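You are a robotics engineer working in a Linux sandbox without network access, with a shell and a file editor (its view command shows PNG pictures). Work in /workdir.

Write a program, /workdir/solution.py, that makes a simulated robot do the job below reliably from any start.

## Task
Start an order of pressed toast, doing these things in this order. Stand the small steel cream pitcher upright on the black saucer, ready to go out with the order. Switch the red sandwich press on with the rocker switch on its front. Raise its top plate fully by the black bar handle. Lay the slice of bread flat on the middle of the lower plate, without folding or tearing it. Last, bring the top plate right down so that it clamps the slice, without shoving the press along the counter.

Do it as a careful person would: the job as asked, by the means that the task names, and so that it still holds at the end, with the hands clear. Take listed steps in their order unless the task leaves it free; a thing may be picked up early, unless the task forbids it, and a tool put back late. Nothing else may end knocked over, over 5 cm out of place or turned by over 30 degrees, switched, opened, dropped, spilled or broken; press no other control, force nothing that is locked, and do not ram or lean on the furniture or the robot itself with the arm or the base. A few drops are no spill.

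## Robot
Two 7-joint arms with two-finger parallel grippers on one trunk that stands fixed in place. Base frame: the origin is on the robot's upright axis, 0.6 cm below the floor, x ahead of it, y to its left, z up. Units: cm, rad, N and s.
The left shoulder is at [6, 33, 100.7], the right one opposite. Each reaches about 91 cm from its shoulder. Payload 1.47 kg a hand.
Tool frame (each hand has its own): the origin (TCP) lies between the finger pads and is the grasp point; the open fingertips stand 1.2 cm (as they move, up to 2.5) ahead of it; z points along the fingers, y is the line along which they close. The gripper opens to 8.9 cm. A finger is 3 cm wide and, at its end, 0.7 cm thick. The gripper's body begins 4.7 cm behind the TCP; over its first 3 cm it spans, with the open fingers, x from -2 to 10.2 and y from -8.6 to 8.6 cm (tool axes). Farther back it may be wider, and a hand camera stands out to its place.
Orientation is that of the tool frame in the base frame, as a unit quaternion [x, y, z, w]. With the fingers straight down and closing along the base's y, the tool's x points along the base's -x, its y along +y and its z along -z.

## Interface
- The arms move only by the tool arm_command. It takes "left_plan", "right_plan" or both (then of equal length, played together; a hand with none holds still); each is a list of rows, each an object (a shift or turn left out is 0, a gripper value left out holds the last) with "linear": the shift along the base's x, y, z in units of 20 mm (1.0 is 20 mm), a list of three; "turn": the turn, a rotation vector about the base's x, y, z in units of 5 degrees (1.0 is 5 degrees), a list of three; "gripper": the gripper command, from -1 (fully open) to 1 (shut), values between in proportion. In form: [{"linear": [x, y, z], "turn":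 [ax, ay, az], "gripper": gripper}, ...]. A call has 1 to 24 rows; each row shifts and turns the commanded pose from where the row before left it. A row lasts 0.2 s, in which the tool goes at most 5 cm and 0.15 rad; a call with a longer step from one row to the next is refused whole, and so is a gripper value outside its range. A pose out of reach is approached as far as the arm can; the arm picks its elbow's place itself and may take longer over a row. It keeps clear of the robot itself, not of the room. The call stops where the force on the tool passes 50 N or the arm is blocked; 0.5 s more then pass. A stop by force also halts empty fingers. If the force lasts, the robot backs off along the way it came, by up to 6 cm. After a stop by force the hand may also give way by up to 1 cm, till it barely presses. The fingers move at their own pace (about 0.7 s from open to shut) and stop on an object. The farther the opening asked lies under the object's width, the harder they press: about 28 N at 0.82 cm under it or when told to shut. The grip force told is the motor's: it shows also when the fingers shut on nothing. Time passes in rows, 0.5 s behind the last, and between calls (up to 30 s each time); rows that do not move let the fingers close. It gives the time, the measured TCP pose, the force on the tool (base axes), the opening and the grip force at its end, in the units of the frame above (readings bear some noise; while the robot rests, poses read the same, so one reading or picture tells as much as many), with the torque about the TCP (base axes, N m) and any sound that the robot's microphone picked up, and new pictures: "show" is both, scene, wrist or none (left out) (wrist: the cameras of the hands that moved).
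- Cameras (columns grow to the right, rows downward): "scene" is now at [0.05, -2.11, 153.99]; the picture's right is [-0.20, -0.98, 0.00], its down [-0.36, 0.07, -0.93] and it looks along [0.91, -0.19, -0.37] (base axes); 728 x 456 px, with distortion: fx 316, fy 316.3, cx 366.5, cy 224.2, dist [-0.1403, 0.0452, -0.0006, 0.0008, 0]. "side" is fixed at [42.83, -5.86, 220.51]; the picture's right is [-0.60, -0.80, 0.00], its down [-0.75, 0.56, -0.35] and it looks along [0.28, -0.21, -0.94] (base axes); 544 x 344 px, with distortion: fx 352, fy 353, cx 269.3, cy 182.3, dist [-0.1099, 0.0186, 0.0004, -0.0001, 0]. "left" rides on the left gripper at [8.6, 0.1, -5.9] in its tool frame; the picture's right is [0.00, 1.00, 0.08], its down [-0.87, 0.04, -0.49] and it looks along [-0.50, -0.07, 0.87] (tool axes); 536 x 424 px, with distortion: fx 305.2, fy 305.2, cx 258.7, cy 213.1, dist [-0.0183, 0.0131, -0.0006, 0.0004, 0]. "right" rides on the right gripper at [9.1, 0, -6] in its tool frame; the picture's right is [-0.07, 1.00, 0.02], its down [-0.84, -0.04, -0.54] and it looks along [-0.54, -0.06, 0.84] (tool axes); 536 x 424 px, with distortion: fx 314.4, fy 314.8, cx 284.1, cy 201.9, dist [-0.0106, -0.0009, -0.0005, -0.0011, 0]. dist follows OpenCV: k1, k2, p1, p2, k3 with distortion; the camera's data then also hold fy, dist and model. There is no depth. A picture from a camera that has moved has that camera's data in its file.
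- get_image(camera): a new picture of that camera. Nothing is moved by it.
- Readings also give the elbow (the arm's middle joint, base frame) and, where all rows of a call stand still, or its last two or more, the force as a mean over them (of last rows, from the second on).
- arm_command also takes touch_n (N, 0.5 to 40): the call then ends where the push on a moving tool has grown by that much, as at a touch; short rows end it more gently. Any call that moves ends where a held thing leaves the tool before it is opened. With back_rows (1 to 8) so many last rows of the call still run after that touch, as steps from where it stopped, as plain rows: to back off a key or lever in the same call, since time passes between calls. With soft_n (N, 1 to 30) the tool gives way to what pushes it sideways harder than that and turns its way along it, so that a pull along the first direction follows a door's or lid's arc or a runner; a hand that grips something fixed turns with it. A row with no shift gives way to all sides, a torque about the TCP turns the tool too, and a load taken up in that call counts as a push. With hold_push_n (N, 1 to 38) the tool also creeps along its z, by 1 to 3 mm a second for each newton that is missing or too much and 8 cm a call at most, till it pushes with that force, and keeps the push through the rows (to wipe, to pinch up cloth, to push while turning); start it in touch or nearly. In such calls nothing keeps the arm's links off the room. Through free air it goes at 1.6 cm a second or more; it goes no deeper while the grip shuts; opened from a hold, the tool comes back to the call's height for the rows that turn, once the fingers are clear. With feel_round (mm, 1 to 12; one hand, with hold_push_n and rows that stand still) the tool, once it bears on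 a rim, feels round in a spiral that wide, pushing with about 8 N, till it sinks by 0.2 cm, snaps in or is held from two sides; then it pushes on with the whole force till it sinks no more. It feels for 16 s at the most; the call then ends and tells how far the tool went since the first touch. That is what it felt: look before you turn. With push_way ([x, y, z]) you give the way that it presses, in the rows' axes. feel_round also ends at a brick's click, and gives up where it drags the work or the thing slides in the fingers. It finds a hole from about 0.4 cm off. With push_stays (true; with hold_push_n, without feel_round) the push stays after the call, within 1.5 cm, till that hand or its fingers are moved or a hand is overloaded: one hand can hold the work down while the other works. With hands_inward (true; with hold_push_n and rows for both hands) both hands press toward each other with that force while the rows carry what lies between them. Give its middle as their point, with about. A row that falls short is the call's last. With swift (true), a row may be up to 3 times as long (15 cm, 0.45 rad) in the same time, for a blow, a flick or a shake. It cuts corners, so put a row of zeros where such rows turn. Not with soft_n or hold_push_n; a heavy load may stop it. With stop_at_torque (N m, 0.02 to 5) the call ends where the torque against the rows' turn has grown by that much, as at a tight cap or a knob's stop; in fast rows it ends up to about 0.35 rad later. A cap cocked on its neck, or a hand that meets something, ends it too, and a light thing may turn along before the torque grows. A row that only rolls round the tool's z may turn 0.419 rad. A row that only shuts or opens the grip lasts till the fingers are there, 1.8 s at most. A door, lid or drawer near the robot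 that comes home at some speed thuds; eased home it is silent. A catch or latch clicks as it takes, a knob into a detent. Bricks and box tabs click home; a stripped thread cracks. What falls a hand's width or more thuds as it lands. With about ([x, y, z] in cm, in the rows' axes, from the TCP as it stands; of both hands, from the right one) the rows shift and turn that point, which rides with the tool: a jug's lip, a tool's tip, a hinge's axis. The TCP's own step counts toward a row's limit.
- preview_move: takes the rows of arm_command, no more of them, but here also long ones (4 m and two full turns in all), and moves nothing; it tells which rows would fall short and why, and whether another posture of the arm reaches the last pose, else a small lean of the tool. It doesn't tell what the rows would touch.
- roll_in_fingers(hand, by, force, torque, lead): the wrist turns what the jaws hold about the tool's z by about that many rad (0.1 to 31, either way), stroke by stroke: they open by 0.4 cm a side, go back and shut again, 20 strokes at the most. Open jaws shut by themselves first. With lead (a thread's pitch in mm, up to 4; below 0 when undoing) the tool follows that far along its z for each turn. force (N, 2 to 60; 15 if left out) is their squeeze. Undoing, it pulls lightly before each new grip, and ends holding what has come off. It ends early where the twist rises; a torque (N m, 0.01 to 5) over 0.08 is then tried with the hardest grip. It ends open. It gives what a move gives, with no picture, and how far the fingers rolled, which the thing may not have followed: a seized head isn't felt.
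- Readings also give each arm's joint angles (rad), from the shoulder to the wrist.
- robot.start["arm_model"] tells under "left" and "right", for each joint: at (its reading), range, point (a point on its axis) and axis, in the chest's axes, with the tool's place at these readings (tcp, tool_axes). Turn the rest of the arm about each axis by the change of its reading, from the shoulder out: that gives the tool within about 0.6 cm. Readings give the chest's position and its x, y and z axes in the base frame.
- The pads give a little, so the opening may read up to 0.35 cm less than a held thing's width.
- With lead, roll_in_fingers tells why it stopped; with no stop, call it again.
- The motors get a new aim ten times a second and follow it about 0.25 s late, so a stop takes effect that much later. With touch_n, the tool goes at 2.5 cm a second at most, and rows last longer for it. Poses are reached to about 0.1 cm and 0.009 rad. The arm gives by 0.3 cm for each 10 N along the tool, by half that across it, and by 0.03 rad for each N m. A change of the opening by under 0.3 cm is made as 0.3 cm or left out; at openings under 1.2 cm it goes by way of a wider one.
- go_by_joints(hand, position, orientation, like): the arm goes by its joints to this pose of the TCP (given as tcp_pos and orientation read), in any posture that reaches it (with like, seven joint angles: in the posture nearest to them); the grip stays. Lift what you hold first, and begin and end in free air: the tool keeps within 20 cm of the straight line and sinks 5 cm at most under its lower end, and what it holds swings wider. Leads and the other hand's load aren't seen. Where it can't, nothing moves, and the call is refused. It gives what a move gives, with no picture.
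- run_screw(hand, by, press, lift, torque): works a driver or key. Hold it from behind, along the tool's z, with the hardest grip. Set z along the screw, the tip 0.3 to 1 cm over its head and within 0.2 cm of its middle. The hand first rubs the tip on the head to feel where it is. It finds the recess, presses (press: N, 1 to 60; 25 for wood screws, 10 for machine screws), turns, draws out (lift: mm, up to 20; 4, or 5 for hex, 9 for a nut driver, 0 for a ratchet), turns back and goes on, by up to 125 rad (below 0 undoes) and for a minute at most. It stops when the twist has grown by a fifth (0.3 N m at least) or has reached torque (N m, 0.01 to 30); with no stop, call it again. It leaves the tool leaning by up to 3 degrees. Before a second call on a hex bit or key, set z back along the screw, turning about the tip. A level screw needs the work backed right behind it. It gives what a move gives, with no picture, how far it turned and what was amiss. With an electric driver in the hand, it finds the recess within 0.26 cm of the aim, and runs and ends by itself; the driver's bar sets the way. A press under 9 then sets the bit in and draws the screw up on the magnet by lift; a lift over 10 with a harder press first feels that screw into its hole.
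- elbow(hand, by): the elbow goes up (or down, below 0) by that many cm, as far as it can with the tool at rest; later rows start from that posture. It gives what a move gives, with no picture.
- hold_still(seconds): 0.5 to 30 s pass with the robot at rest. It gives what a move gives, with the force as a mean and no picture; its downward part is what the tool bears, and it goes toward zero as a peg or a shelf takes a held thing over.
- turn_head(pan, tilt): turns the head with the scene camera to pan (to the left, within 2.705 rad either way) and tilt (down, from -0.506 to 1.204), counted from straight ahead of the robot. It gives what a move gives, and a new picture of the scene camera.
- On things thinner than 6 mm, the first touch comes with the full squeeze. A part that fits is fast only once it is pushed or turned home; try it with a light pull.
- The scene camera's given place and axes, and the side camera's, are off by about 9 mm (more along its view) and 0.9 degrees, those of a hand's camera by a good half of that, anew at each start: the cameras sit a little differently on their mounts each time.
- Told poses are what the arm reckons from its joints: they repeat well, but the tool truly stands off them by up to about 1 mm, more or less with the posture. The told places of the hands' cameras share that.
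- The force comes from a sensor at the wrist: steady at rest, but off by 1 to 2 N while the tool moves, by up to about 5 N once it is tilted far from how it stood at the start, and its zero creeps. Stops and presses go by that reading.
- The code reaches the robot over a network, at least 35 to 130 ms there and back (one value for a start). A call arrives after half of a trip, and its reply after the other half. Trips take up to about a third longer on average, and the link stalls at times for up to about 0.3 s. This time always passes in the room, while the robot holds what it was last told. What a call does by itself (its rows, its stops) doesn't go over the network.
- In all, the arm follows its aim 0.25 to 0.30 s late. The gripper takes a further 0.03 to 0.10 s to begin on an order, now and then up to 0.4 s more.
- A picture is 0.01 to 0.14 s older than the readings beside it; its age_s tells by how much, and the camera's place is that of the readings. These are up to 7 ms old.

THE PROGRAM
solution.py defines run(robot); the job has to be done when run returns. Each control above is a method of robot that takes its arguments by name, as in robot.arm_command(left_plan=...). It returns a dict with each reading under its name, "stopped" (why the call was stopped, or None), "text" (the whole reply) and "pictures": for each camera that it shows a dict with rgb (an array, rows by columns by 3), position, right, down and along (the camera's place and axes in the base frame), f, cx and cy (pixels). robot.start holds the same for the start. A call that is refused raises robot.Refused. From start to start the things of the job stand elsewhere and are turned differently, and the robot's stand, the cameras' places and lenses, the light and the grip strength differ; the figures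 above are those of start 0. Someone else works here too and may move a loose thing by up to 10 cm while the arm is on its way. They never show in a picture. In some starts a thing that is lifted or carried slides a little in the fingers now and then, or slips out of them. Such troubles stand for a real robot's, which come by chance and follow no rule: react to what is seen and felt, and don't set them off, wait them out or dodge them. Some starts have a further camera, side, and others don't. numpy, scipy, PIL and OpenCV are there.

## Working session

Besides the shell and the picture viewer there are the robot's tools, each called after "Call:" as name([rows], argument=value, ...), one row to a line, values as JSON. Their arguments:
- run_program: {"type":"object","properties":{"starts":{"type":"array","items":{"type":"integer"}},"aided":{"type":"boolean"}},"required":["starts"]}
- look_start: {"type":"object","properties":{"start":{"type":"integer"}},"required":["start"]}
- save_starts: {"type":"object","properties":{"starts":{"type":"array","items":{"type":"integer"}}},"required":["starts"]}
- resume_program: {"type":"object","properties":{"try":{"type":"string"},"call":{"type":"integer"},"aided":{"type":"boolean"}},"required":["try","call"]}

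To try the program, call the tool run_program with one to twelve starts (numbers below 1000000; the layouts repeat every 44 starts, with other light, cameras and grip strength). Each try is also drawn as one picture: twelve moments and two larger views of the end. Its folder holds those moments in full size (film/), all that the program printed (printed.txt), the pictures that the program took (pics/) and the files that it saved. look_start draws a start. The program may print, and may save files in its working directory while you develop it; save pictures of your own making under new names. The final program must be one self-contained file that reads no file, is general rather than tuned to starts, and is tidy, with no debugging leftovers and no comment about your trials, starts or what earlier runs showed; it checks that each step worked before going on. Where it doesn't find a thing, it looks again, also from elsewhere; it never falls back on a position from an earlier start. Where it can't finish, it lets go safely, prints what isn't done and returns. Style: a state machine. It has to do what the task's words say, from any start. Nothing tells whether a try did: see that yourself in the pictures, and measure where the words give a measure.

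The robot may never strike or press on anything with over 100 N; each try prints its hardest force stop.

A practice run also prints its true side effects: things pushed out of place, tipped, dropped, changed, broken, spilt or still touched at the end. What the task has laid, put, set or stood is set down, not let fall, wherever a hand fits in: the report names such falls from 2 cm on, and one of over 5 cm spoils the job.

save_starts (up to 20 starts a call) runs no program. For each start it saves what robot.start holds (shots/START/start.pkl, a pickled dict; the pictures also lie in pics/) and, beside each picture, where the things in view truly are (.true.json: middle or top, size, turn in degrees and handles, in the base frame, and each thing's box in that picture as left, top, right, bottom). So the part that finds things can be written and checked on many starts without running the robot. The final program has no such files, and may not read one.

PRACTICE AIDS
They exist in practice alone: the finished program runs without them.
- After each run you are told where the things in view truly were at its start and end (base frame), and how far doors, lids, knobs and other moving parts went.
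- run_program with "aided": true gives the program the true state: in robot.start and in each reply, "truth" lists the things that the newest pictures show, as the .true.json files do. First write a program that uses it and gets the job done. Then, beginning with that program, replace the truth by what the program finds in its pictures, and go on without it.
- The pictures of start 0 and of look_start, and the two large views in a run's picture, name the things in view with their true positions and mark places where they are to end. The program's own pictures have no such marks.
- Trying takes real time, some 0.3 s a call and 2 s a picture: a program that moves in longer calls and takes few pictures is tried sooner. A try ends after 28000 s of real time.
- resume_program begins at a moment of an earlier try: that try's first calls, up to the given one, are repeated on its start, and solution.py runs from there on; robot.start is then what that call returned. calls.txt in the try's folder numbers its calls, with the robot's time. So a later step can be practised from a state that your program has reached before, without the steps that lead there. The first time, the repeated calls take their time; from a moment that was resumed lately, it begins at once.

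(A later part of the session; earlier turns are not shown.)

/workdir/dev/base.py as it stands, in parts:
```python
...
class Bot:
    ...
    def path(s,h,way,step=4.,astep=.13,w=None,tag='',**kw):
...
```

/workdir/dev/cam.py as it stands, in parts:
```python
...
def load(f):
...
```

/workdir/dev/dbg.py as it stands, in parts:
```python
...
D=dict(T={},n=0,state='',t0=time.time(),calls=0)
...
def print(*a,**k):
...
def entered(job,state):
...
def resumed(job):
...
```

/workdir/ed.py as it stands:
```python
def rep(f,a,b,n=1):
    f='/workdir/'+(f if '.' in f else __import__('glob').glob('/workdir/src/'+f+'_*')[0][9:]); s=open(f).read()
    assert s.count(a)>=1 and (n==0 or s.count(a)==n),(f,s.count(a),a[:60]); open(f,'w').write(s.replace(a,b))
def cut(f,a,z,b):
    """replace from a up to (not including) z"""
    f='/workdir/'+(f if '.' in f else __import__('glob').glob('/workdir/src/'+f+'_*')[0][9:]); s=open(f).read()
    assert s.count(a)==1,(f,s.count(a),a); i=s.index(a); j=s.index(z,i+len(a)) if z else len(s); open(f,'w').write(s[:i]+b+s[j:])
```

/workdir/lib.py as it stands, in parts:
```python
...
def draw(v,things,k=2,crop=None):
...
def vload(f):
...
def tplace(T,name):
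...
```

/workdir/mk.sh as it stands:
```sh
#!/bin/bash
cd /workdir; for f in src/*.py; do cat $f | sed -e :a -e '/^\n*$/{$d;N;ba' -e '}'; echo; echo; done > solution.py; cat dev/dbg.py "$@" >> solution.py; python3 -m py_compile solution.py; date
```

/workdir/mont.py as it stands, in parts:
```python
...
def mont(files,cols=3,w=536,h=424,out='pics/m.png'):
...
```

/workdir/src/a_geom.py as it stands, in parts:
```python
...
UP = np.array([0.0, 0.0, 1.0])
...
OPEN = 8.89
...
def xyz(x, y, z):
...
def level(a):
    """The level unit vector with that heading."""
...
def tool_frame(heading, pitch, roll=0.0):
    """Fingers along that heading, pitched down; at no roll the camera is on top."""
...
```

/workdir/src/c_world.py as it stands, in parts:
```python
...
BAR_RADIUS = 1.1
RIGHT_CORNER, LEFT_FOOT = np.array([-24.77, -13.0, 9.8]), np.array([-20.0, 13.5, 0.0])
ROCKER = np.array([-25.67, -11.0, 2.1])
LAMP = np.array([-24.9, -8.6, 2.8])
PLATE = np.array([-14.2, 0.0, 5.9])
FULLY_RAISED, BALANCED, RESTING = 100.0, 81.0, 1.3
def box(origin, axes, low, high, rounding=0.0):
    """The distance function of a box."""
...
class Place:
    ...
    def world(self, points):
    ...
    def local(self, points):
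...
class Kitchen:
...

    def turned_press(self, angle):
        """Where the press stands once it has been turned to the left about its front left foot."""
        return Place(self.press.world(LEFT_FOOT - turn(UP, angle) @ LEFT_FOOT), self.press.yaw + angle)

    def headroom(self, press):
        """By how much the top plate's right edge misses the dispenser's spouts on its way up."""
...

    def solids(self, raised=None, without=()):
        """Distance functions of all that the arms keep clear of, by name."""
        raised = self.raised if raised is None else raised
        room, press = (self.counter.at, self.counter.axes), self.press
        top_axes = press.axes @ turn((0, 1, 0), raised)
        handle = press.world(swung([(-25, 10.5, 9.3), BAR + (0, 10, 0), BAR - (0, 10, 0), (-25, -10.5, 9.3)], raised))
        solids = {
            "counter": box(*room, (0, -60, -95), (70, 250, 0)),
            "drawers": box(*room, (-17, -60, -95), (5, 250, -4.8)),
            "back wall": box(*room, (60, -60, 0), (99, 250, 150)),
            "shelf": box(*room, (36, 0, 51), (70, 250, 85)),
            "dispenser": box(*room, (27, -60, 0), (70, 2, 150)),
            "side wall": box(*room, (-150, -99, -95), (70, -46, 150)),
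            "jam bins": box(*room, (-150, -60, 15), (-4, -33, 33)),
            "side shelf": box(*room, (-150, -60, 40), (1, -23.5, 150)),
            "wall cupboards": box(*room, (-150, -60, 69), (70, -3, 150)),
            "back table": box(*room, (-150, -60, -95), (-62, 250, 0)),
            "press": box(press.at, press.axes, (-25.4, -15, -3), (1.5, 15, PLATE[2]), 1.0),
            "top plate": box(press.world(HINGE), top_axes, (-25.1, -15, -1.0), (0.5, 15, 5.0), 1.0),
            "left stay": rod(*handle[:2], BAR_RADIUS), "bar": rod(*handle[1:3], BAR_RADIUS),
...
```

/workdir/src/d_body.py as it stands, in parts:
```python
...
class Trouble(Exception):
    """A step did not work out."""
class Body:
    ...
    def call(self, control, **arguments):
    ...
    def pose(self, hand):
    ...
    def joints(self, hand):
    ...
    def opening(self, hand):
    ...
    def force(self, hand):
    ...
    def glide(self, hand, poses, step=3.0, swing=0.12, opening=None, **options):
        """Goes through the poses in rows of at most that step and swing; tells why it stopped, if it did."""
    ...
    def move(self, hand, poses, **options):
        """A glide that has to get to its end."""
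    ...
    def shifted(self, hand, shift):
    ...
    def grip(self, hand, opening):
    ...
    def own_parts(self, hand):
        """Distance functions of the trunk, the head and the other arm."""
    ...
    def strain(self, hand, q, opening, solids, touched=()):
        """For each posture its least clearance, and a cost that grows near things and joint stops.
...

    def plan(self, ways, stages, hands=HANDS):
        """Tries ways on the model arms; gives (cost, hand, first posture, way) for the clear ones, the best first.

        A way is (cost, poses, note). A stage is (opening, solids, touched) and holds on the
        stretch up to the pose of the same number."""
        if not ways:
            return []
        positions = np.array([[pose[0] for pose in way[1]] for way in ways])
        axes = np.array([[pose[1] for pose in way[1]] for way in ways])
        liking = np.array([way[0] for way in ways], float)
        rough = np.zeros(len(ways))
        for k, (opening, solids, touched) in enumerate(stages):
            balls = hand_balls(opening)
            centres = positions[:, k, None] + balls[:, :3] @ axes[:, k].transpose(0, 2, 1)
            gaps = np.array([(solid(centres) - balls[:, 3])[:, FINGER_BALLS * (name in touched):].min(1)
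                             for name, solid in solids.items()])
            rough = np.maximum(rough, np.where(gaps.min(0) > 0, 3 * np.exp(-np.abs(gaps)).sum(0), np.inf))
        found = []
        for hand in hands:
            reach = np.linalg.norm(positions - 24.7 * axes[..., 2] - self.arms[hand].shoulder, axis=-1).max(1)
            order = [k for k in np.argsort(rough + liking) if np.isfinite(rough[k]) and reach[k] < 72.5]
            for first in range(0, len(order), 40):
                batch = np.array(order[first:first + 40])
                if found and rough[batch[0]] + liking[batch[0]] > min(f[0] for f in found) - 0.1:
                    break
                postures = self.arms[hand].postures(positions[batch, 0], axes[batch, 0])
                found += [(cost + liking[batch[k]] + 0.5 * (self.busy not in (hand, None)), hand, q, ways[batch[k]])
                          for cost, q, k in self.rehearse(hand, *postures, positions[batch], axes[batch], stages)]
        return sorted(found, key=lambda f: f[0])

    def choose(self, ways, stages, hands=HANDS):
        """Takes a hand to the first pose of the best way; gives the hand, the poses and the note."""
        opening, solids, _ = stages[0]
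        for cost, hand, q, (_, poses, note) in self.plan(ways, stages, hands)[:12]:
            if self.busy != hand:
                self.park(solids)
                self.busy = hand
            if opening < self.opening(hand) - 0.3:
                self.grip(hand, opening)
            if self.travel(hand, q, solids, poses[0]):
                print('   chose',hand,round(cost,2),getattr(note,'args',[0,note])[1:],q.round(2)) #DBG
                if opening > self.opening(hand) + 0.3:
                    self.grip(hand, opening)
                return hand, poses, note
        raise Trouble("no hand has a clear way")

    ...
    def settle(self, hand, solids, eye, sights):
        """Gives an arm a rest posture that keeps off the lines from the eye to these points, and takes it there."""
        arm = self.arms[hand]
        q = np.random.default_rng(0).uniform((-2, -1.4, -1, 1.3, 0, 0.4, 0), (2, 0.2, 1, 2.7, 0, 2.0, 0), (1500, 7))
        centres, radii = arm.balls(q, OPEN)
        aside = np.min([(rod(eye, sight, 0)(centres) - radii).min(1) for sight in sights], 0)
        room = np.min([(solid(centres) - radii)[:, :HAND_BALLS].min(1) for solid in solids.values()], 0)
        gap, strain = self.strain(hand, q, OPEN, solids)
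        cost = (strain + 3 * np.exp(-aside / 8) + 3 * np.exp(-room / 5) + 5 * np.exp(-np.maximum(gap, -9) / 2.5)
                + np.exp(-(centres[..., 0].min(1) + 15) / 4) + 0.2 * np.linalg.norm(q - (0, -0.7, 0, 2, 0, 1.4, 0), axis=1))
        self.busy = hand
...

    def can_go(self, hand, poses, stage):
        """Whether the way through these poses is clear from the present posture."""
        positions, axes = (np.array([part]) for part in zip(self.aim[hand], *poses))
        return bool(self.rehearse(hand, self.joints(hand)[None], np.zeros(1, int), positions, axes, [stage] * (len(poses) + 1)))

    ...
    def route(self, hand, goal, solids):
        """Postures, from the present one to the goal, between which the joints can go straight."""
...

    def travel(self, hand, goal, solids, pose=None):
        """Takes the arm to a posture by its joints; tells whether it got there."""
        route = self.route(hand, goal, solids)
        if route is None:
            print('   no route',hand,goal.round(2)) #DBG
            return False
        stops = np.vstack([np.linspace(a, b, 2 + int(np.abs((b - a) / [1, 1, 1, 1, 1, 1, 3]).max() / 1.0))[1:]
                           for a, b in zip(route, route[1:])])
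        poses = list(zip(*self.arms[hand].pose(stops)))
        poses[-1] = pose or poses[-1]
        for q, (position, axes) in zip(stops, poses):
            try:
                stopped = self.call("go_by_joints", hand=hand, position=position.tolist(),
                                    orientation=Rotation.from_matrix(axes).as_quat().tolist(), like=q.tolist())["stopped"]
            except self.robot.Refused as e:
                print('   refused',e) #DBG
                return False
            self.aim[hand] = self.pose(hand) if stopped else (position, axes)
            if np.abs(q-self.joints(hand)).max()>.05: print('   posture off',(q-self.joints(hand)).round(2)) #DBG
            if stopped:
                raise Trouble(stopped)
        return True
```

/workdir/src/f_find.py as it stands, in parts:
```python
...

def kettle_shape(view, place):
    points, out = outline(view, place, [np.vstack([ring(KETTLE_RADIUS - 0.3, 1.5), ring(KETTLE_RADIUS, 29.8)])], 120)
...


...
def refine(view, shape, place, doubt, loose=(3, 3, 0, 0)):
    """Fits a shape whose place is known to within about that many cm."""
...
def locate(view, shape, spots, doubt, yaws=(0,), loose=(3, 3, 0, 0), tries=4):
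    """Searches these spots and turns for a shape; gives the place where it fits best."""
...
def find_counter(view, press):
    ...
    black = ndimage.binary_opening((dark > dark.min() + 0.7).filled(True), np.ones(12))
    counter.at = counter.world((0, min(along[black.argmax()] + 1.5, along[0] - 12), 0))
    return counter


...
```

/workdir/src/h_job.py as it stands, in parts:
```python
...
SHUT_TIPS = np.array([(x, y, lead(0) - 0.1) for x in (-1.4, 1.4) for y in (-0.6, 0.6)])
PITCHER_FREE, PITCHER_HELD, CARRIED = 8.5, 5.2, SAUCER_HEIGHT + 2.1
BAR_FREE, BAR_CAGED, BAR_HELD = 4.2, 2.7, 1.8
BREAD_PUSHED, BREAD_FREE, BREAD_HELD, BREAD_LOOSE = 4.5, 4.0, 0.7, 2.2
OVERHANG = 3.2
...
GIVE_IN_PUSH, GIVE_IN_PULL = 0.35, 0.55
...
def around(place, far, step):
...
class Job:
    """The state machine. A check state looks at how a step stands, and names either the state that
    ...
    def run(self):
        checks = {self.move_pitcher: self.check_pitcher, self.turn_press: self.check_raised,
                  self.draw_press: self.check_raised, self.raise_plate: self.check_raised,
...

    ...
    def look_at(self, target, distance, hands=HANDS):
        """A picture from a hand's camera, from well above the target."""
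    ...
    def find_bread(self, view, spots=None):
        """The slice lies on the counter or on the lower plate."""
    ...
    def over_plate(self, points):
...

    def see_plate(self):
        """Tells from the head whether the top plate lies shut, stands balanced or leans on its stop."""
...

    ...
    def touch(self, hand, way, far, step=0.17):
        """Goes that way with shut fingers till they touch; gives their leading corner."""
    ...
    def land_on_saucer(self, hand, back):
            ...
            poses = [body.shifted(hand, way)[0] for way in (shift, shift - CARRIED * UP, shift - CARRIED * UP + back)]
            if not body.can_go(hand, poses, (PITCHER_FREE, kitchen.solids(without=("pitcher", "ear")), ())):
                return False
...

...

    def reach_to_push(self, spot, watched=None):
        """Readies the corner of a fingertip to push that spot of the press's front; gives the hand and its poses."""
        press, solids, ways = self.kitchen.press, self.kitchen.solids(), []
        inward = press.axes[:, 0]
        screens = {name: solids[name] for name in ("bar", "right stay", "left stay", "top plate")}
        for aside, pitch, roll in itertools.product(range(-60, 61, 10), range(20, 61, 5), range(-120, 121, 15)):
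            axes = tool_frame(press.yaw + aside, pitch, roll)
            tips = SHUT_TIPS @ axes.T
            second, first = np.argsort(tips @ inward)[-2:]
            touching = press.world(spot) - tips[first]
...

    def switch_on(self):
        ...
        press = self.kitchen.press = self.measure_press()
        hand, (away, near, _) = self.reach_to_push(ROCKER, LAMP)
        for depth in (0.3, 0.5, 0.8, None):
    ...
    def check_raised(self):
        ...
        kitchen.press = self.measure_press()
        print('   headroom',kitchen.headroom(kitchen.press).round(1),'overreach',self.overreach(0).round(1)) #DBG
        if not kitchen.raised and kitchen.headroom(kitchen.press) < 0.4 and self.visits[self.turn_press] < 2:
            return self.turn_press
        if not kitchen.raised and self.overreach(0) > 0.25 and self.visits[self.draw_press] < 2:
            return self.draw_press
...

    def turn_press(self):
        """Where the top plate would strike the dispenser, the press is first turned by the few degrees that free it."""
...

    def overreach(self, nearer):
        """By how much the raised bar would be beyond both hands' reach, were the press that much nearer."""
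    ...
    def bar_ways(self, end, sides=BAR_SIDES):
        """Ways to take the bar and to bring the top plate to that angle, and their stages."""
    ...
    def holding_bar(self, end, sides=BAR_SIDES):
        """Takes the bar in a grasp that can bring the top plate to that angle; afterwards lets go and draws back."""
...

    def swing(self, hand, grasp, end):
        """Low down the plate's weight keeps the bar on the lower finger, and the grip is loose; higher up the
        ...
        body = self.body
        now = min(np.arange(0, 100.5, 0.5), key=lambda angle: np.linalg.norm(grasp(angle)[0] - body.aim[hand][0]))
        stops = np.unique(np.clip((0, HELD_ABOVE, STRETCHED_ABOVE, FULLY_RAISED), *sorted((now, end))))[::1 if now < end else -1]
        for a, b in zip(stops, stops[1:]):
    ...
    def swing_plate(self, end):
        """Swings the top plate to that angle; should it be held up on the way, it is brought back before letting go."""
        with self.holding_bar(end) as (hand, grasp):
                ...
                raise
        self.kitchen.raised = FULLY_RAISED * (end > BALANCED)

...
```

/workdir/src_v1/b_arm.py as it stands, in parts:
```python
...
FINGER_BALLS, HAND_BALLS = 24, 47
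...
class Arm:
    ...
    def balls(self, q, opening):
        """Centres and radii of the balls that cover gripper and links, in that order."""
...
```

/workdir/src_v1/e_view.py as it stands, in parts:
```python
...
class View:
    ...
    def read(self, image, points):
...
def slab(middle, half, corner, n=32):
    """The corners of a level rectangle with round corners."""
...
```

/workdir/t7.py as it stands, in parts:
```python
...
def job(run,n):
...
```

```bash
cd /workdir && export OMP_NUM_THREADS=1 OPENBLAS_NUM_THREADS=1 && cat > t12.py <<'E'
from t7 import *
j,f=job('022_start0',145); b=j.body; K=j.kitchen; arm=b.arms['right']
s=np.array([-0.78,-0.24,0.6,2.11,0.53,0.56,-0.56])
g5=np.array([0.47,0.69,-0.81,1.3,0.05,-0.28,2.01])
for g in ([-0.61,0.71,0.84,1.29,-0.11,-0.27,-1.97],[-0.61,0.71,0.84,1.29,-0.11,-0.27,1.17],[0.17,0.59,-0.39,1.3,-0.11,-0.34,-1.25],g5,g5-[0.36,0.11,-0.45,0.31,1.94,-0.3,4.63]):
    q=np.linspace(s,g,11); print('gap',b.strain('right',q,4.2,K.solids())[0].round(1)); p=arm.pose(q)[0]; print('  x',p[:,0].round(0),'z',p[:,2].round(0))
E
python3 t12.py; grep -h "posture off" runs/0{19,22}_start*/log.txt | python3 -c "
import sys,numpy as np
a=np.array([[float(x) for x in l.split('[')[1].split(']')[0].split()] for l in sys.stdin]); m=np.abs(a).max(1); print(len(m),np.histogram(m,[0,.2,.4,.7,1,2,9])[0])"; grep -n "refused\|posture off.*[1-6]\.[0-9]" runs/0{19,22}_start*/log.txt | tr -s ' ' | cut -c6-100
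```

```text
gap [10.1 10.1 10.1 10.1 10.1  9.9  8.1  6.7  5.3  3.9  3.1]
  x [62. 65. 68. 71. 74. 77. 79. 81. 83. 84. 86.] z [112. 114. 116. 117. 119. 121. 123. 125. 126. 127. 128.]
gap [10.1 10.1 10.1 10.1 10.1 10.1  8.3  6.7  5.1  3.9  3.1]
  x [62. 65. 68. 71. 74. 77. 79. 81. 83. 84. 86.] z [112. 114. 116. 117. 119. 121. 123. 125. 126. 127. 128.]
gap [10.1  9.9  9.6  9.4  9.1  8.8  8.5  7.9  5.9  4.3  3.6]
  x [62. 65. 67. 70. 73. 75. 78. 80. 82. 84. 85.] z [112. 115. 118. 120. 121. 122. 124. 125. 126. 127. 129.]
gap [10.1  9.8  9.5  9.1  8.7  8.3  7.7  6.5  4.8  3.4  3. ]
  x [62. 64. 67. 70. 73. 75. 78. 80. 82. 84. 86.] z [112. 115. 116. 117. 118. 118. 119. 120. 122. 125. 128.]
gap [10.1  9.9  9.7  9.4  9.2  8.9  8.7  8.4  7.2  5.3  3.3]
  x [62. 64. 67. 70. 72. 75. 77. 80. 82. 84. 86.] z [112. 116. 119. 123. 125. 128. 129. 130. 130. 130. 128.]
108 [90  5  4  0  3  6]
019_start15/log.txt:42: posture off [ 1.05 -0.46 -0.26 0.44 2.36 2.44 -2.3 ]
019_start15/log.txt:60: posture off [ 1.02 -0.45 -0.41 0.36 1.14 1.11 -1.43]
019_start15/log.txt:61: refused it found no way there; nothing moved
019_start5/log.txt:82: posture off [ 1.37 -0.54 -0.64 0.35 0.85 1.2 -1.28]
019_start5/log.txt:83: posture off [ 0.46 -0.13 -0.66 -0.13 -3.42 -0.75 2.88]
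019_start7/log.txt:68: refused it found no way there; nothing moved
019_start7/log.txt:69: refused it found no way there; nothing moved
019_start7/log.txt:70: refused it found no way there; nothing moved
022_start0/log.txt:120: refused it found no way there; nothing moved
022_start0/log.txt:121: refused it found no way there; nothing moved
022_start0/log.txt:122: refused it found no way there; nothing moved
022_start0/log.txt:123: refused it found no way there; nothing moved
022_start0/log.txt:124: posture off [ 0.35 0.11 -0.44 0.31 1.94 -0.29 4.63]
022_start0/log.txt:134: posture off [-0.65 0.16 0.95 0.24 -2.11 -0.46 -4.74]
022_start0/log.txt:143: posture off [-0.66 0.16 0.97 0.24 -2.1 -0.45 -4.76]
022_start15/log.txt:42: posture off [ 1.05 -0.46 -0.26 0.44 2.36 2.45 -2.31]
022_start15/log.txt:59: posture off [ 1.02 -0.45 -0.4 0.36 1.15 1.12 -1.43]
022_start15/log.txt:60: refused it found no way there; nothing moved
022_start16/log.txt:65: refused it found no way there; nothing moved
022_start16/log.txt:128: refused it found no way there; nothing moved
022_start16/log.txt:129: refused it found no way there; nothing moved
022_start16/log.txt:130: refused it found no way there; nothing moved
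022_start16/log.txt:131: refused it found no way there; nothing moved
022_start7/log.txt:62: refused it found no way there; nothing moved
022_start7/log.txt:63: refused it found no way there; nothing moved
022_start7/log.txt:64: refused it found no way there; nothing moved
022_start7/log.txt:65: refused it found no way there; nothing moved
022_start7/log.txt:66: refused it found no way there; nothing moved
022_start7/log.txt:67: refused it found no way there; nothing moved
022_start7/log.txt:68: refused it found no way there; nothing moved
022_start7/log.txt:69: refused it found no way there; nothing moved
022_start7/log.txt:70: refused it found no way there; nothing moved
022_start7/log.txt:71: refused it found no way there; nothing moved
022_start7/log.txt:72: refused it found no way there; nothing moved
```

```bash
cd /workdir && (sed -n 54,76p runs/022_start7/log.txt | uniq -c; echo; sed -n '36,44p;54,63p' runs/022_start15/log.txt; echo; sed -n 56,68p runs/022_start16/log.txt ) | grep -v "fingers\|found [a-z]* <\|lamp\|heard" | tr -s ' ' | cut -c1-130
```

```text
 1 == check_raised call 59 t 115.1 real 201
 1 plate 0.59 0.43 [0.59]
 1 chose right 0.13 [(0, 70)] [-0.18 -0.63 0.63 2.05 -0. 0.98 0.55]
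 1 headroom 3.3 overreach -8.0
 1 == raise_plate call 66 t 126.5 real 220
 11 refused it found no way there; nothing moved
 1 chose right 4.27 (0, 20, 10, -90, -15, 0.5) [ 0.27 -0.83 0.52 2.86 -1.34 0.5 0.32]
 1 arc 0.0 60.0 59.0 [-0.77 0.76 -2.1 ] [0. 0. 0.]
 1 arc 60.0 92.0 90.5 [0.24 1.28 2.8 ] [-0.16 -0.04 0.29]
 1 arc 92.0 98.0 96.4 [1.65 1.72 6.3 ] [0. 0. 0.]

== check_pitcher call 31 t 61.4 real 110
 chose right 0.19 [(0, 70)] [-0.63 -0.39 0.97 2.13 -0.41 0.92 1.31]
== switch_on call 34 t 66.1 real 118
 posture off [ 1.05 -0.46 -0.26 0.44 2.36 2.45 -2.31]
 chose right 0.18 [(0, 70)] [-0.46 -1.24 -0.07 2.48 -0.24 1.19 0.24]
 chose right 0.16 [(0, 70)] [-0.46 -1.25 -0.07 2.48 -0.24 1.19 0.24]
 headroom 6.3 overreach -23.8
== raise_plate call 55 t 99.0 real 174
 posture off [ 1.02 -0.45 -0.4 0.36 1.15 1.12 -1.43]
 refused it found no way there; nothing moved
 chose right 5.28 (0, 20, 10, -90, 15, 0.5) [-1.06 -0.85 -1.12 2.92 -2.51 -0.91 -0.42]
 arc 0.0 60.0 59.4 [-2.21 -2.09 -2.2 ] [0. 0. 0.]
 arc 60.0 92.0 91.0 [-0.8 -0.42 2.4 ] [0. 0.02 0.18]

 stopped: stopped in row 11 (right hand): TOUCH [array([-0.8, -0.6, -0.1])]
 pushed 0.3 [-4.49 0.78 -0.9 ] [ 0.79 0.02 -0.05]
 stopped: stopped in row 10 (right hand): TOUCH [array([-0.8, -0.2, 0. ])]
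 pushed 0.5 [-5.53 -0.13 0.6 ] [ 1. -0.09 0.01]
== check_raised call 67 t 125.2 real 211
 refused it found no way there; nothing moved
check_raised: the arm has no clear way back
== check_raised call 67 t 125.2 real 212
 posture off [ 0.07 -0. -0.07 0.01 0.04 -0. -0.04]
```

```bash
cd /workdir && export OMP_NUM_THREADS=1 OPENBLAS_NUM_THREADS=1 && cat > t12.py <<'E'
from t7 import *
def show(b,hand,route,S,w):
    arm=b.arms[hand]; S={**S,**b.own_parts(hand)}
    stops=np.vstack([route[0]]+[np.linspace(a,c,2+int(np.abs((c-a)/[1,1,1,1,1,1,3]).max()))[1:] for a,c in zip(route,route[1:])])
    out=[]
    for a,c in zip(stops,stops[1:2]):
        ce,r=arm.balls(np.linspace(a,c,21),w)
        for n,s in S.items():
            g=(s(ce)-r); k=g.min(0).argmin(); g=g.min(1)
            if g.min()<7: out.append('%s[%d] %.1f/%.1f/%.1f'%(n,k,g[0],g.min(),g[-1]))
        z=arm.pose(np.linspace(a,c,21))[0][:,2]
    print(len(route),len(stops),c.round(2),out,round(z.min()-min(z[0],z[-1]),1))
j,f=job('022_start7',66); b=j.body; K=j.kitchen; b.now['right_opening']=4.2; print(b.joints('right'))
for cost,hand,q,_ in b.plan(*j.bar_ways(98))[:12]: show(b,hand,b.route(hand,q,K.solids()),K.solids(),4.2)
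j,f=job('022_start15',34); b=j.body; K=j.kitchen
show(b,'right',b.route('right',np.array([-0.46,-1.24,-0.07,2.48,-0.24,1.19,0.24]),K.solids()),K.solids(),OPEN)
j,f=job('022_start16',67); b=j.body; K=j.kitchen; h=b.busy
show(b,h,b.route(h,b.rest[h],K.solids()),K.solids(),0)
j,f=job('022_start0',145); b=j.body; K=j.kitchen
for g in ([-0.61,0.71,0.84,1.29,-0.11,-0.27,-1.97],[0.17,0.59,-0.39,1.3,-0.11,-0.34,-1.25]): show(b,'right',[b.joints('right'),np.array(g)],K.solids(),4.2)
E
python3 t12.py
```

```text
[-0.17 -0.63  0.62  2.05 -0.01  0.98  0.56]
2 2 [-0.13 -1.19  1.03  2.99 -0.14  0.1   2.63] ['side shelf[52] 5.5/5.5/13.8', 'top plate[12] 15.6/7.0/7.6', 'left stay[0] 17.6/5.4/7.5', 'bar[0] 17.4/2.7/3.2'] 0.0
2 2 [-0.13 -1.19  1.03  2.99 -0.14  0.1   2.63] ['side shelf[52] 5.5/5.5/13.8', 'top plate[12] 15.6/7.0/7.6', 'left stay[0] 17.6/5.4/7.5', 'bar[0] 17.4/2.7/3.2'] 0.0
2 2 [-0.22 -1.35  1.34  2.93  0.86  0.19  1.93] ['side shelf[52] 5.5/5.5/20.5', 'left stay[12] 17.6/2.6/7.5', 'bar[12] 17.4/2.5/3.2', 'mast[55] 14.8/4.5/5.3'] -0.2
2 2 [-0.22 -1.35  1.34  2.93  0.86  0.19  1.93] ['side shelf[52] 5.5/5.5/20.5', 'left stay[12] 17.6/2.6/7.5', 'bar[12] 17.4/2.5/3.2', 'mast[55] 14.8/4.5/5.3'] -0.2
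2 2 [-0.13 -1.19  1.03  2.99 -0.14  0.1  -0.51] ['side shelf[52] 5.5/5.5/13.8', 'left stay[18] 17.6/4.2/7.5', 'bar[18] 17.4/2.4/3.2'] 0.0
2 2 [-0.13 -1.19  1.03  2.99 -0.14  0.1  -0.51] ['side shelf[52] 5.5/5.5/13.8', 'left stay[18] 17.6/4.2/7.5', 'bar[18] 17.4/2.4/3.2'] 0.0
2 2 [-0.22 -1.35  1.34  2.93  0.86  0.19 -1.21] ['side shelf[52] 5.5/5.5/20.5', 'left stay[18] 17.6/3.0/7.5', 'bar[6] 17.4/2.8/3.2', 'mast[55] 14.8/4.5/5.3'] -0.2
2 2 [-0.22 -1.35  1.34  2.93  0.86  0.19 -1.21] ['side shelf[52] 5.5/5.5/20.5', 'left stay[18] 17.6/3.0/7.5', 'bar[6] 17.4/2.8/3.2', 'mast[55] 14.8/4.5/5.3'] -0.2
2 3 [-0.12 -0.8   0.9   2.51  0.36  0.4   1.23] ['side shelf[52] 5.5/5.5/7.9', 'left stay[3] 17.6/5.0/5.0', 'bar[3] 17.4/5.0/5.0'] 0.0
2 3 [-0.12 -0.8   0.9   2.51  0.36  0.4  -0.34] ['side shelf[52] 5.5/5.5/7.9', 'top plate[0] 15.6/6.9/6.9', 'left stay[0] 17.6/6.2/6.2', 'bar[0] 17.4/6.3/6.3'] 0.0
2 3 [-0.09 -0.65  0.93  2.43  0.72  0.27  0.87] ['side shelf[52] 5.5/5.5/7.0', 'top plate[6] 15.6/6.9/6.9'] 0.0
2 3 [ 0.05 -0.73  0.57  2.45 -0.68  0.74  0.44] ['side shelf[52] 5.5/3.0/3.0'] 0.0
2 3 [-0.54 -0.81  0.45  2.31 -0.33  1.06  0.78] ['batter cup[12] 6.3/6.3/29.4'] 0.0
3 4 [-0.29 -0.01  0.25  1.6  -0.82 -0.37 -0.26] ['counter[12] 3.7/3.7/40.3', 'jam bins[58] 3.9/3.6/22.5', 'side shelf[57] 4.9/3.5/10.5', 'press[12] 7.0/4.4/38.7', 'top plate[6] 7.7/1.6/33.4', 'bar[18] 3.1/2.2/33.0', 'right stay[18] 3.1/2.2/33.0', 'bowl[12] 7.5/4.6/38.8'] 0.0
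2 2 [-0.61  0.71  0.84  1.29 -0.11 -0.27 -1.97] ['top plate[12] 23.6/3.1/3.1', 'bar[0] 26.8/5.0/5.0'] 0.0
2 2 [ 0.17  0.59 -0.39  1.3  -0.11 -0.34 -1.25] ['top plate[18] 23.6/3.6/3.6', 'bar[18] 26.8/5.2/5.2'] 0.0
```

```bash
cd /workdir && cat > dev/x2.py <<'E'


def run(robot):
    R=pickle.load(open('/workdir/resume.pkl','rb'))
    D['R']=R; robot.start={**R['start'],**robot.start}
    j=Job(robot); resumed(j); entered(j,j.lower_plate); b=j.body; K=j.kitchen; h='right'; arm=b.arms[h]
    b.grip(h,BAR_FREE); q0=b.joints(h); print('  ',q0,b.joints('left'),b.pose('left')[0],b.now['left_elbow'])
    def go(q,like=True):
        p,A=arm.pose(np.array([q]))
        try: r=b.call('go_by_joints',hand=h,position=p[0].tolist(),orientation=Rotation.from_matrix(A[0]).as_quat().tolist(),**({'like':list(map(float,q))} if like else {}))
        except robot.Refused as e: return 'REFUSED %s'%p[0].round(0)
        return '%s off %s'%(p[0].round(0),(q-b.joints(h)).round(1) if np.abs(q-b.joints(h)).max()>.1 else 0)
    exec(open('/workdir/X').read())
E
cat > X <<'E'
for g in ([-0.09,-0.65,0.93,2.43,0.72,0.27,0.87],[-0.13,-1.19,1.03,2.99,-0.14,0.1,-0.51]):
    for part in (1,.75,.5,.25):
        r=go(q0+part*(g-q0)); print('  ',part,r,'' if 'REF' in r else go(q0))
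    for part in (.25,.5,.75,1): print('   steps',part,go(q0+part*(g-q0)))
    print('   back',go(q0))
    for part in (.75,.5,.25,0):
        if np.abs(q0-b.joints(h)).max()>.05: go(q0+part*(g-q0))
E
cp runs/022_start7/s066.pkl resume.pkl; ./mk.sh dev/x2.py
```

```text
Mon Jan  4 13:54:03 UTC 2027
```

Call:
resume_program(try="022_start7", call=66, aided=true)

```text
start 7: the program ran to its end; ended at 164 s after 26 calls; force stops 0; side effects: none; picture: runs/028_start7/film.png
truly, at the start (base frame, cm): cream pitcher middle [73.3, 15.1, 96.7], turned 74.0 degrees; saucer middle [56.0, 35.9, 93.3], turned -176.0 degrees; sandwich press switch middle [52.4, -24.0, 95.0], turned to -7.0 degrees (shut -7.0, open 7.0); sandwich press plate middle [61.5, -11.1, 101.5], turned to -0.0 degrees (shut 0.0, open 100.0); slice of bread middle [52.8, 16.7, 92.9]; sugar pourer middle [32.9, -55.8, 142.9], turned -159.0 degrees; sugar pourer middle [24.0, -54.8, 142.9], turned -178.0 degrees; grape bin lid middle [26.7, -63.3, 120.8], turned to 15.6 degrees (shut 0.0, open 85.0); grape jelly portion middle [26.9, -61.6, 112.2], turned -2.0 degrees; berry jam portion middle [17.9, -60.5, 112.2], turned 149.0 degrees; sugar pourer middle [15.5, -54.1, 142.9], turned 140.0 degrees; berry bin lid middle [15.5, -62.2, 120.3], turned to 11.6 degrees (shut 0.0, open 85.0); bowl middle [52.9, -42.4, 94.6], turned 104.0 degrees; sugar pourer middle [6.4, -53.3, 142.9], turned 169.0 degrees; oat ring knob middle [72.0, -37.2, 118.8], turned to 0.0 degrees (shut 0.0, open 300.0); orange bin lid middle [4.4, -61.0, 118.8], turned to -0.0 degrees (shut 0.0, open 85.0)
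truly, at the end (base frame, cm): cream pitcher middle [56.2, 37.0, 97.6], turned 74.0 degrees; saucer middle [56.0, 35.8, 93.3], turned -176.0 degrees; sandwich press switch middle [52.4, -24.0, 95.0], turned to 7.0 degrees (shut -7.0, open 7.0); sandwich press plate middle [61.6, -11.1, 101.5], turned to -0.0 degrees (shut 0.0, open 100.0); slice of bread middle [52.8, 16.7, 92.9]; sandwich press middle [63.8, -10.7, 95.6], turned -79.0 degrees; oat ring knob middle [72.0, -37.2, 118.8], turned to 0.0 degrees (shut 0.0, open 300.0); bowl middle [52.9, -42.4, 94.6], turned 104.0 degrees
truly, parts that move: sandwich press switch turns from -7 (shut) to 7 (open) degrees: -7 at the start, -7 to 7 on the way, 7 at the end; sandwich press plate turns from 0 (shut) to 100 (open) degrees: -0 at the start, -0 to -0 on the way, -0 at the end; grape bin lid turns from 0 (shut) to 85 (open) degrees: 15.6 at the start, 15.6 to 15.6 on the way, 15.6 at the end; berry bin lid turns from 0 (shut) to 85 (open) degrees: 11.6 at the start, 11.6 to 11.6 on the way, 11.6 at the end; oat ring knob turns from 0 (shut) to 300 (open) degrees: 0 at the start, 0 to 0 on the way, 0 at the end; orange bin lid turns from 0 (shut) to 85 (open) degrees: -0 at the start, -0 to -0 on the way, -0 at the end; corn flake knob turns from 0 (shut) to 300 (open) degrees: 0 at the start, 0 to 0 on the way, 0 at the end; soup drawer slides from 0 (shut) to 340 (open) mm: 67.6 at the start, 67.6 to 67.6 on the way, 67.6 at the end
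```

```bash
cd /workdir && tr -s ' ' < runs/028_start7/log.txt | cut -c1-200
```

```text
== lower_plate call 66 t 126.7 real 215
 [-0.17 -0.63 0.62 2.05 -0.01 0.98 0.56] [ 0.25 -0.43 -0.56 1.52 0.04 0.72 -0.03] [ 49.55 56.35 149.88] [-1.19, 37.7, 129.2]
 1 [ 40. 4. 111.] off 0 [ 45. -11. 122.] off 0
 0.75 [ 41. 3. 113.] off 0 [ 45. -11. 122.] off 0
 0.5 [ 43. 0. 116.] off 0 [ 45. -11. 122.] off 0
 0.25 [ 44. -4. 119.] off 0 [ 45. -11. 122.] off 0
 steps 0.25 [ 44. -4. 119.] off 0
 steps 0.5 [ 43. 0. 116.] off 0
 steps 0.75 [ 41. 3. 113.] off 0
 steps 1 [ 40. 4. 111.] off 0
 back [ 45. -11. 122.] off 0
 1 REFUSED [ 39. -14. 103.] 
 0.75 [ 40. -10. 107.] off 0 [ 45. -11. 122.] off 0
 0.5 [ 42. -8. 112.] off 0 [ 45. -11. 122.] off 0
 0.25 [ 43. -9. 117.] off 0 [ 45. -11. 122.] off 0
 steps 0.25 [ 43. -9. 117.] off 0
 steps 0.5 [ 42. -8. 112.] off 0
 steps 0.75 [ 40. -10. 107.] off 0
 steps 1 REFUSED [ 39. -14. 103.]
 back [ 45. -11. 122.] off 0
```

```bash
cd /workdir && cp -r src /tmp/src_022 && export OMP_NUM_THREADS=1 OPENBLAS_NUM_THREADS=1 && cat > /tmp/e.py <<'E'
import sys; sys.path.insert(0,'/workdir')
from ed import *
cut('d','    def travel(self','', '''    def travel(self, hand, goal, solids, pose=None):
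        """Takes the arm to a posture, and tells whether it got there. Moves by the joints need free air,
        so the tool is led by rows over a first or last stretch that lies close to things."""
        arm, route = self.arms[hand], self.route(hand, goal, solids)
        if route is None:
            print('   no route',hand,goal.round(2)) #DBG
            return False
        way = np.vstack([np.linspace(a, b, 8 + 8 * int(np.abs((b - a) / [1, 1, 1, 1, 1, 1, 3]).max()), endpoint=False)
                         for a, b in zip(route, route[1:])] + [goal])
        poses = list(zip(*arm.pose(way)))
        poses[-1] = pose or poses[-1]
        free = self.hand_room(hand, way, solids) > 4.5
        first, last = np.r_[free[:3], True].argmax(), len(way) - 1 - np.r_[free[:-4:-1], True].argmax()
        self.move(hand, poses[1:first + 1])
        for k in (*range(8, last, 8), last):
            try:
                stopped = self.call("go_by_joints", hand=hand, position=poses[k][0].tolist(), like=way[k].tolist(),
                                    orientation=Rotation.from_matrix(poses[k][1]).as_quat().tolist())["stopped"]
            except self.robot.Refused:
                print('   refused',first,k,last,len(way),self.hand_room(hand,way,solids)[max(k-8,0):k+1].round(1),way[k]) #DBG
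                return False
            self.aim[hand] = self.pose(hand) if stopped else poses[k]
            if np.abs(way[k]-self.joints(hand)).max()>.3: print('   POSTURE',k,last,way[k],(way[k]-self.joints(hand)).round(2)) #DBG
            if stopped:
                raise Trouble(stopped)
        if np.abs(way[last] - self.joints(hand)).max() > 0.7:
            return False
        self.move(hand, poses[last + 1:])
        if np.abs(goal-self.joints(hand)).max()>.3: print('   LED off',(goal-self.joints(hand)).round(2)) #DBG
        return True
''')
rep('d','''    def plan(self, ways, stages''','''    def hand_room(self, hand, q, solids):
        """For each posture, how far the gripper is from the nearest thing."""
        centres, radii = self.arms[hand].balls(q, self.opening(hand))
        return np.min([(solid(centres) - radii)[:, :HAND_BALLS].min(1) for solid in solids.values()], 0)

    def plan(self, ways, stages''')
rep('d','''        room = np.min([(solid(centres) - radii)[:, :HAND_BALLS].min(1) for solid in solids.values()], 0)
        gap, strain''','''        room = self.hand_room(hand, q, solids)
        gap, strain''')
rep('d','''            if self.travel(hand, q, solids, poses[0]):
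''','''            if self.travel(hand, q, solids, poses[0]) and (np.abs(q - self.joints(hand)).max() < 0.2
                                                           or self.can_go(hand, poses[1:], stages)):
''')
rep('d','''def can_go(self, hand, poses, stage):''','''def can_go(self, hand, poses, stages):''')
rep('d','''positions, axes, [stage] * (len(poses) + 1)))''','''positions, axes, stages))''')
rep('h','''body.can_go(hand, poses, (PITCHER_FREE, kitchen.solids(without=("pitcher", "ear")), ()))''','''body.can_go(hand, poses, [(PITCHER_FREE, kitchen.solids(without=("pitcher", "ear")), ())] * 4)''')

# ---- dispenser
rep('c','RIGHT_CORNER, LEFT_FOOT = np.array([-24.77, -13.0, 9.8]), np.array([-20.0, 13.5, 0.0])\n','RIGHT_FLANK = np.array([-5.5, -15.0, 9.7])\n')
cut('c','    def turned_press','    def solids','''    def headroom(self):
        """By how much the top plate's right edge misses the dispenser's head on its way up."""
        head = box(self.counter.at, self.counter.axes, (32.2, -60, 0), (70, 0, 60))
        edge = self.press.world(xyz(np.arange(-19, 7.6, 0.5), -15, 26))
        return next(gap for gap in np.arange(5, -9, -0.1) if head(edge - gap * self.press.axes[:, 1]).min() > 0 or gap < -8)

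''')
rep('c','"dispenser": box(*room, (27, -60, 0), (70, 2, 150)),','"dispenser": box(*room, (27, -60, 18), (70, 2, 150)),')
rep('f','along[black.argmax()] + 1.5,','along[black.argmax()] + 1.2,')
rep('f','''def kettle_shape(''','''def tray_shape(view, place):
    """The left edge of the dispenser's black tray, behind the press (in the counter's frame)."""
    points = xyz(np.arange(38, 52, 0.4), -0.2, 0.4)
    return [(view.dark, 0.4, points, np.tile((0, 1, 0), (len(points), 1)))]


def kettle_shape(''')
rep('h','''    def reach_to_push(self, spot, watched=None):
        """Readies the corner of a fingertip to push that spot of the press's front; gives the hand and its poses."""
        press, solids, ways = self.kitchen.press, self.kitchen.solids(), []
        inward = press.axes[:, 0]
''','''    def reach_to_push(self, spot, heading, watched=None):
        """Readies the corner of a fingertip to push that spot of the press toward that heading; gives the hand and its poses."""
        press, solids, ways = self.kitchen.press, self.kitchen.solids(), []
        inward = level(heading)
''')
rep('h','axes = tool_frame(press.yaw + aside, pitch, roll)\n            tips = SHUT_TIPS @ axes.T\n            second','axes = tool_frame(heading + aside, pitch, roll)\n            tips = SHUT_TIPS @ axes.T\n            second')
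rep('h','self.reach_to_push(ROCKER, LAMP)','self.reach_to_push(ROCKER, press.yaw, LAMP)')
cut('h',"        print('   headroom'",'        if not kitchen.raised and self.overreach','''        print('   headroom',kitchen.headroom().round(1),'overreach',self.overreach(0).round(1)) #DBG
        if not kitchen.raised and kitchen.headroom() < 2.5 and self.visits[self.shift_press] < 3:
            self.measure_dispenser()
            if kitchen.headroom() < 0.15:
                return self.shift_press
''')
cut('h','    def turn_press','    def overreach','''    def shift_press(self):
        """Where the top plate would strike the dispenser, the press's back is first eased aside by the little that frees it."""
        body, press = self.body, self.kitchen.press
        left, far = press.axes[:, 1], min(0.45 - self.kitchen.headroom(), 2.5) + GIVE_IN_PUSH
        hand, (away, near, _) = self.reach_to_push(RIGHT_FLANK, press.yaw + 90)
        try:
            body.move(hand, [near], step=0.5, touch_n=5)
            self.touch(hand, left, 2.2)
            body.move(hand, body.shifted(hand, far * left), step=0.25, touch_n=25)
            print('   shifted',far,body.force(hand)@press.axes) #DBG
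        finally:
            body.glide(hand, [near, away], step=1.5)
        return self.check_raised

''')
rep('h','self.turn_press: self.check_raised','self.shift_press: self.check_raised')
rep('h','''    def see_plate(self):''','''    def measure_dispenser(self):
        counter = self.kitchen.counter
        tray = refine(self.look_at(counter.world((40, 8, 0)), 40), tray_shape, counter, 2.5)
        print('   tray',counter.local(tray.at),round(tray.score,2)) #DBG
        if tray.score > 0.4:
            counter.at = counter.world((0, counter.local(tray.at)[1], 0))
        print('   headroom',self.kitchen.headroom().round(1),'knob',counter.local(D['T'].get('oat ring knob',{}).get('pivot',UP))) #DBG

    def see_plate(self):''')

# ---- safe way down
rep('h','''        now = min(np.arange(0, 100.5, 0.5), key=lambda angle: np.linalg.norm(grasp(angle)[0] - body.aim[hand][0]))
        stops''','''        now = self.bar_angle(hand, grasp)
        stops''')
rep('h','''    def swing(self, hand''','''    def bar_angle(self, hand, grasp):
        return min(np.arange(0, 100.5, 0.5), key=lambda angle: np.linalg.norm(grasp(angle)[0] - self.body.aim[hand][0]))

    def swing(self, hand''')
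cut('h','        """Swings the top plate to that angle; should','        self.kitchen.raised = FULLY','''        """Swings the top plate to that angle. Should that fail where the plate would fall, it is eased down before letting go."""
        with self.holding_bar(end) as (hand, grasp):
            try:
                self.swing(hand, grasp, end)
            except Trouble:
                now = self.bar_angle(hand, grasp)
                if min(now, end) < BALANCED + 8:
                    self.body.grip(hand, BAR_CAGED)
                    self.body.glide(hand, map(grasp, np.linspace(now, RESTING, int(now / 2.5) + 2)), touch_n=15)
                raise
''')

# ---- square pinch
rep('h','BREAD_HELD, BREAD_LOOSE = 4.5, 4.0, 0.7, 2.2','BREAD_HELD, BREAD_LOOSE = 4.5, 4.0, 0.75, 2.2')
E
python3 /tmp/e.py; cat > t12.py <<'E'
from t7 import *
j,f=job('022_start16',147); ims=[]
for f in sorted(glob.glob('runs/022_start16/v2[5-9]*')):
    v=vload(f); j.kitchen=v.K; t=tplace(v.p['truth'],'slice')
    if not j.over_plate(t.at): continue
    b=j.find_bread(v,around(v.K.bread,11,.9)); print(v.tag,b.score,b.at-t.at,b.half)
    sp=around(v.K.bread,11,.9); sp[:,2]=v.K.height+PLATE[2]*j.over_plate(sp); l=locate(v,bread_shape,sp,.7,np.arange(0,180,22.5),(3,3,0,15)); print('  locate',l.score,l.at-t.at)
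    ims.append(draw(v,[b.world(slab(1.25*UP,b.half,1.))],1))
mont(ims,3,500,400)
E
python3 t12.py
```

```text
022:16/v26_check_slice_right 0.7333333333333333 [-4.66  1.31 -0.05] [5.32 5.  ]
  locate 0.44469154159168023 [-5.52  2.01 -0.05]
022:16/v27_centre_slice_right 0.7666666666666667 [-0.27 -0.43 -0.05] [5.52 5.18]
  locate 0.4027439800303654 [ 0.21 -0.31 -0.05]
022:16/v28_check_slice_right 1.0 [ 0.23 -0.11 -0.05] [5.76 5.47]
  locate 0.42139645519035246 [ 0.43 -0.38 -0.05]
022:16/v29_check_lowered_scene 0.7111111111111111 [-9.5   5.82 -0.05] [6.11 5.27]
  locate 0.3164550536883796 [-10.24   5.43  -0.05]
```

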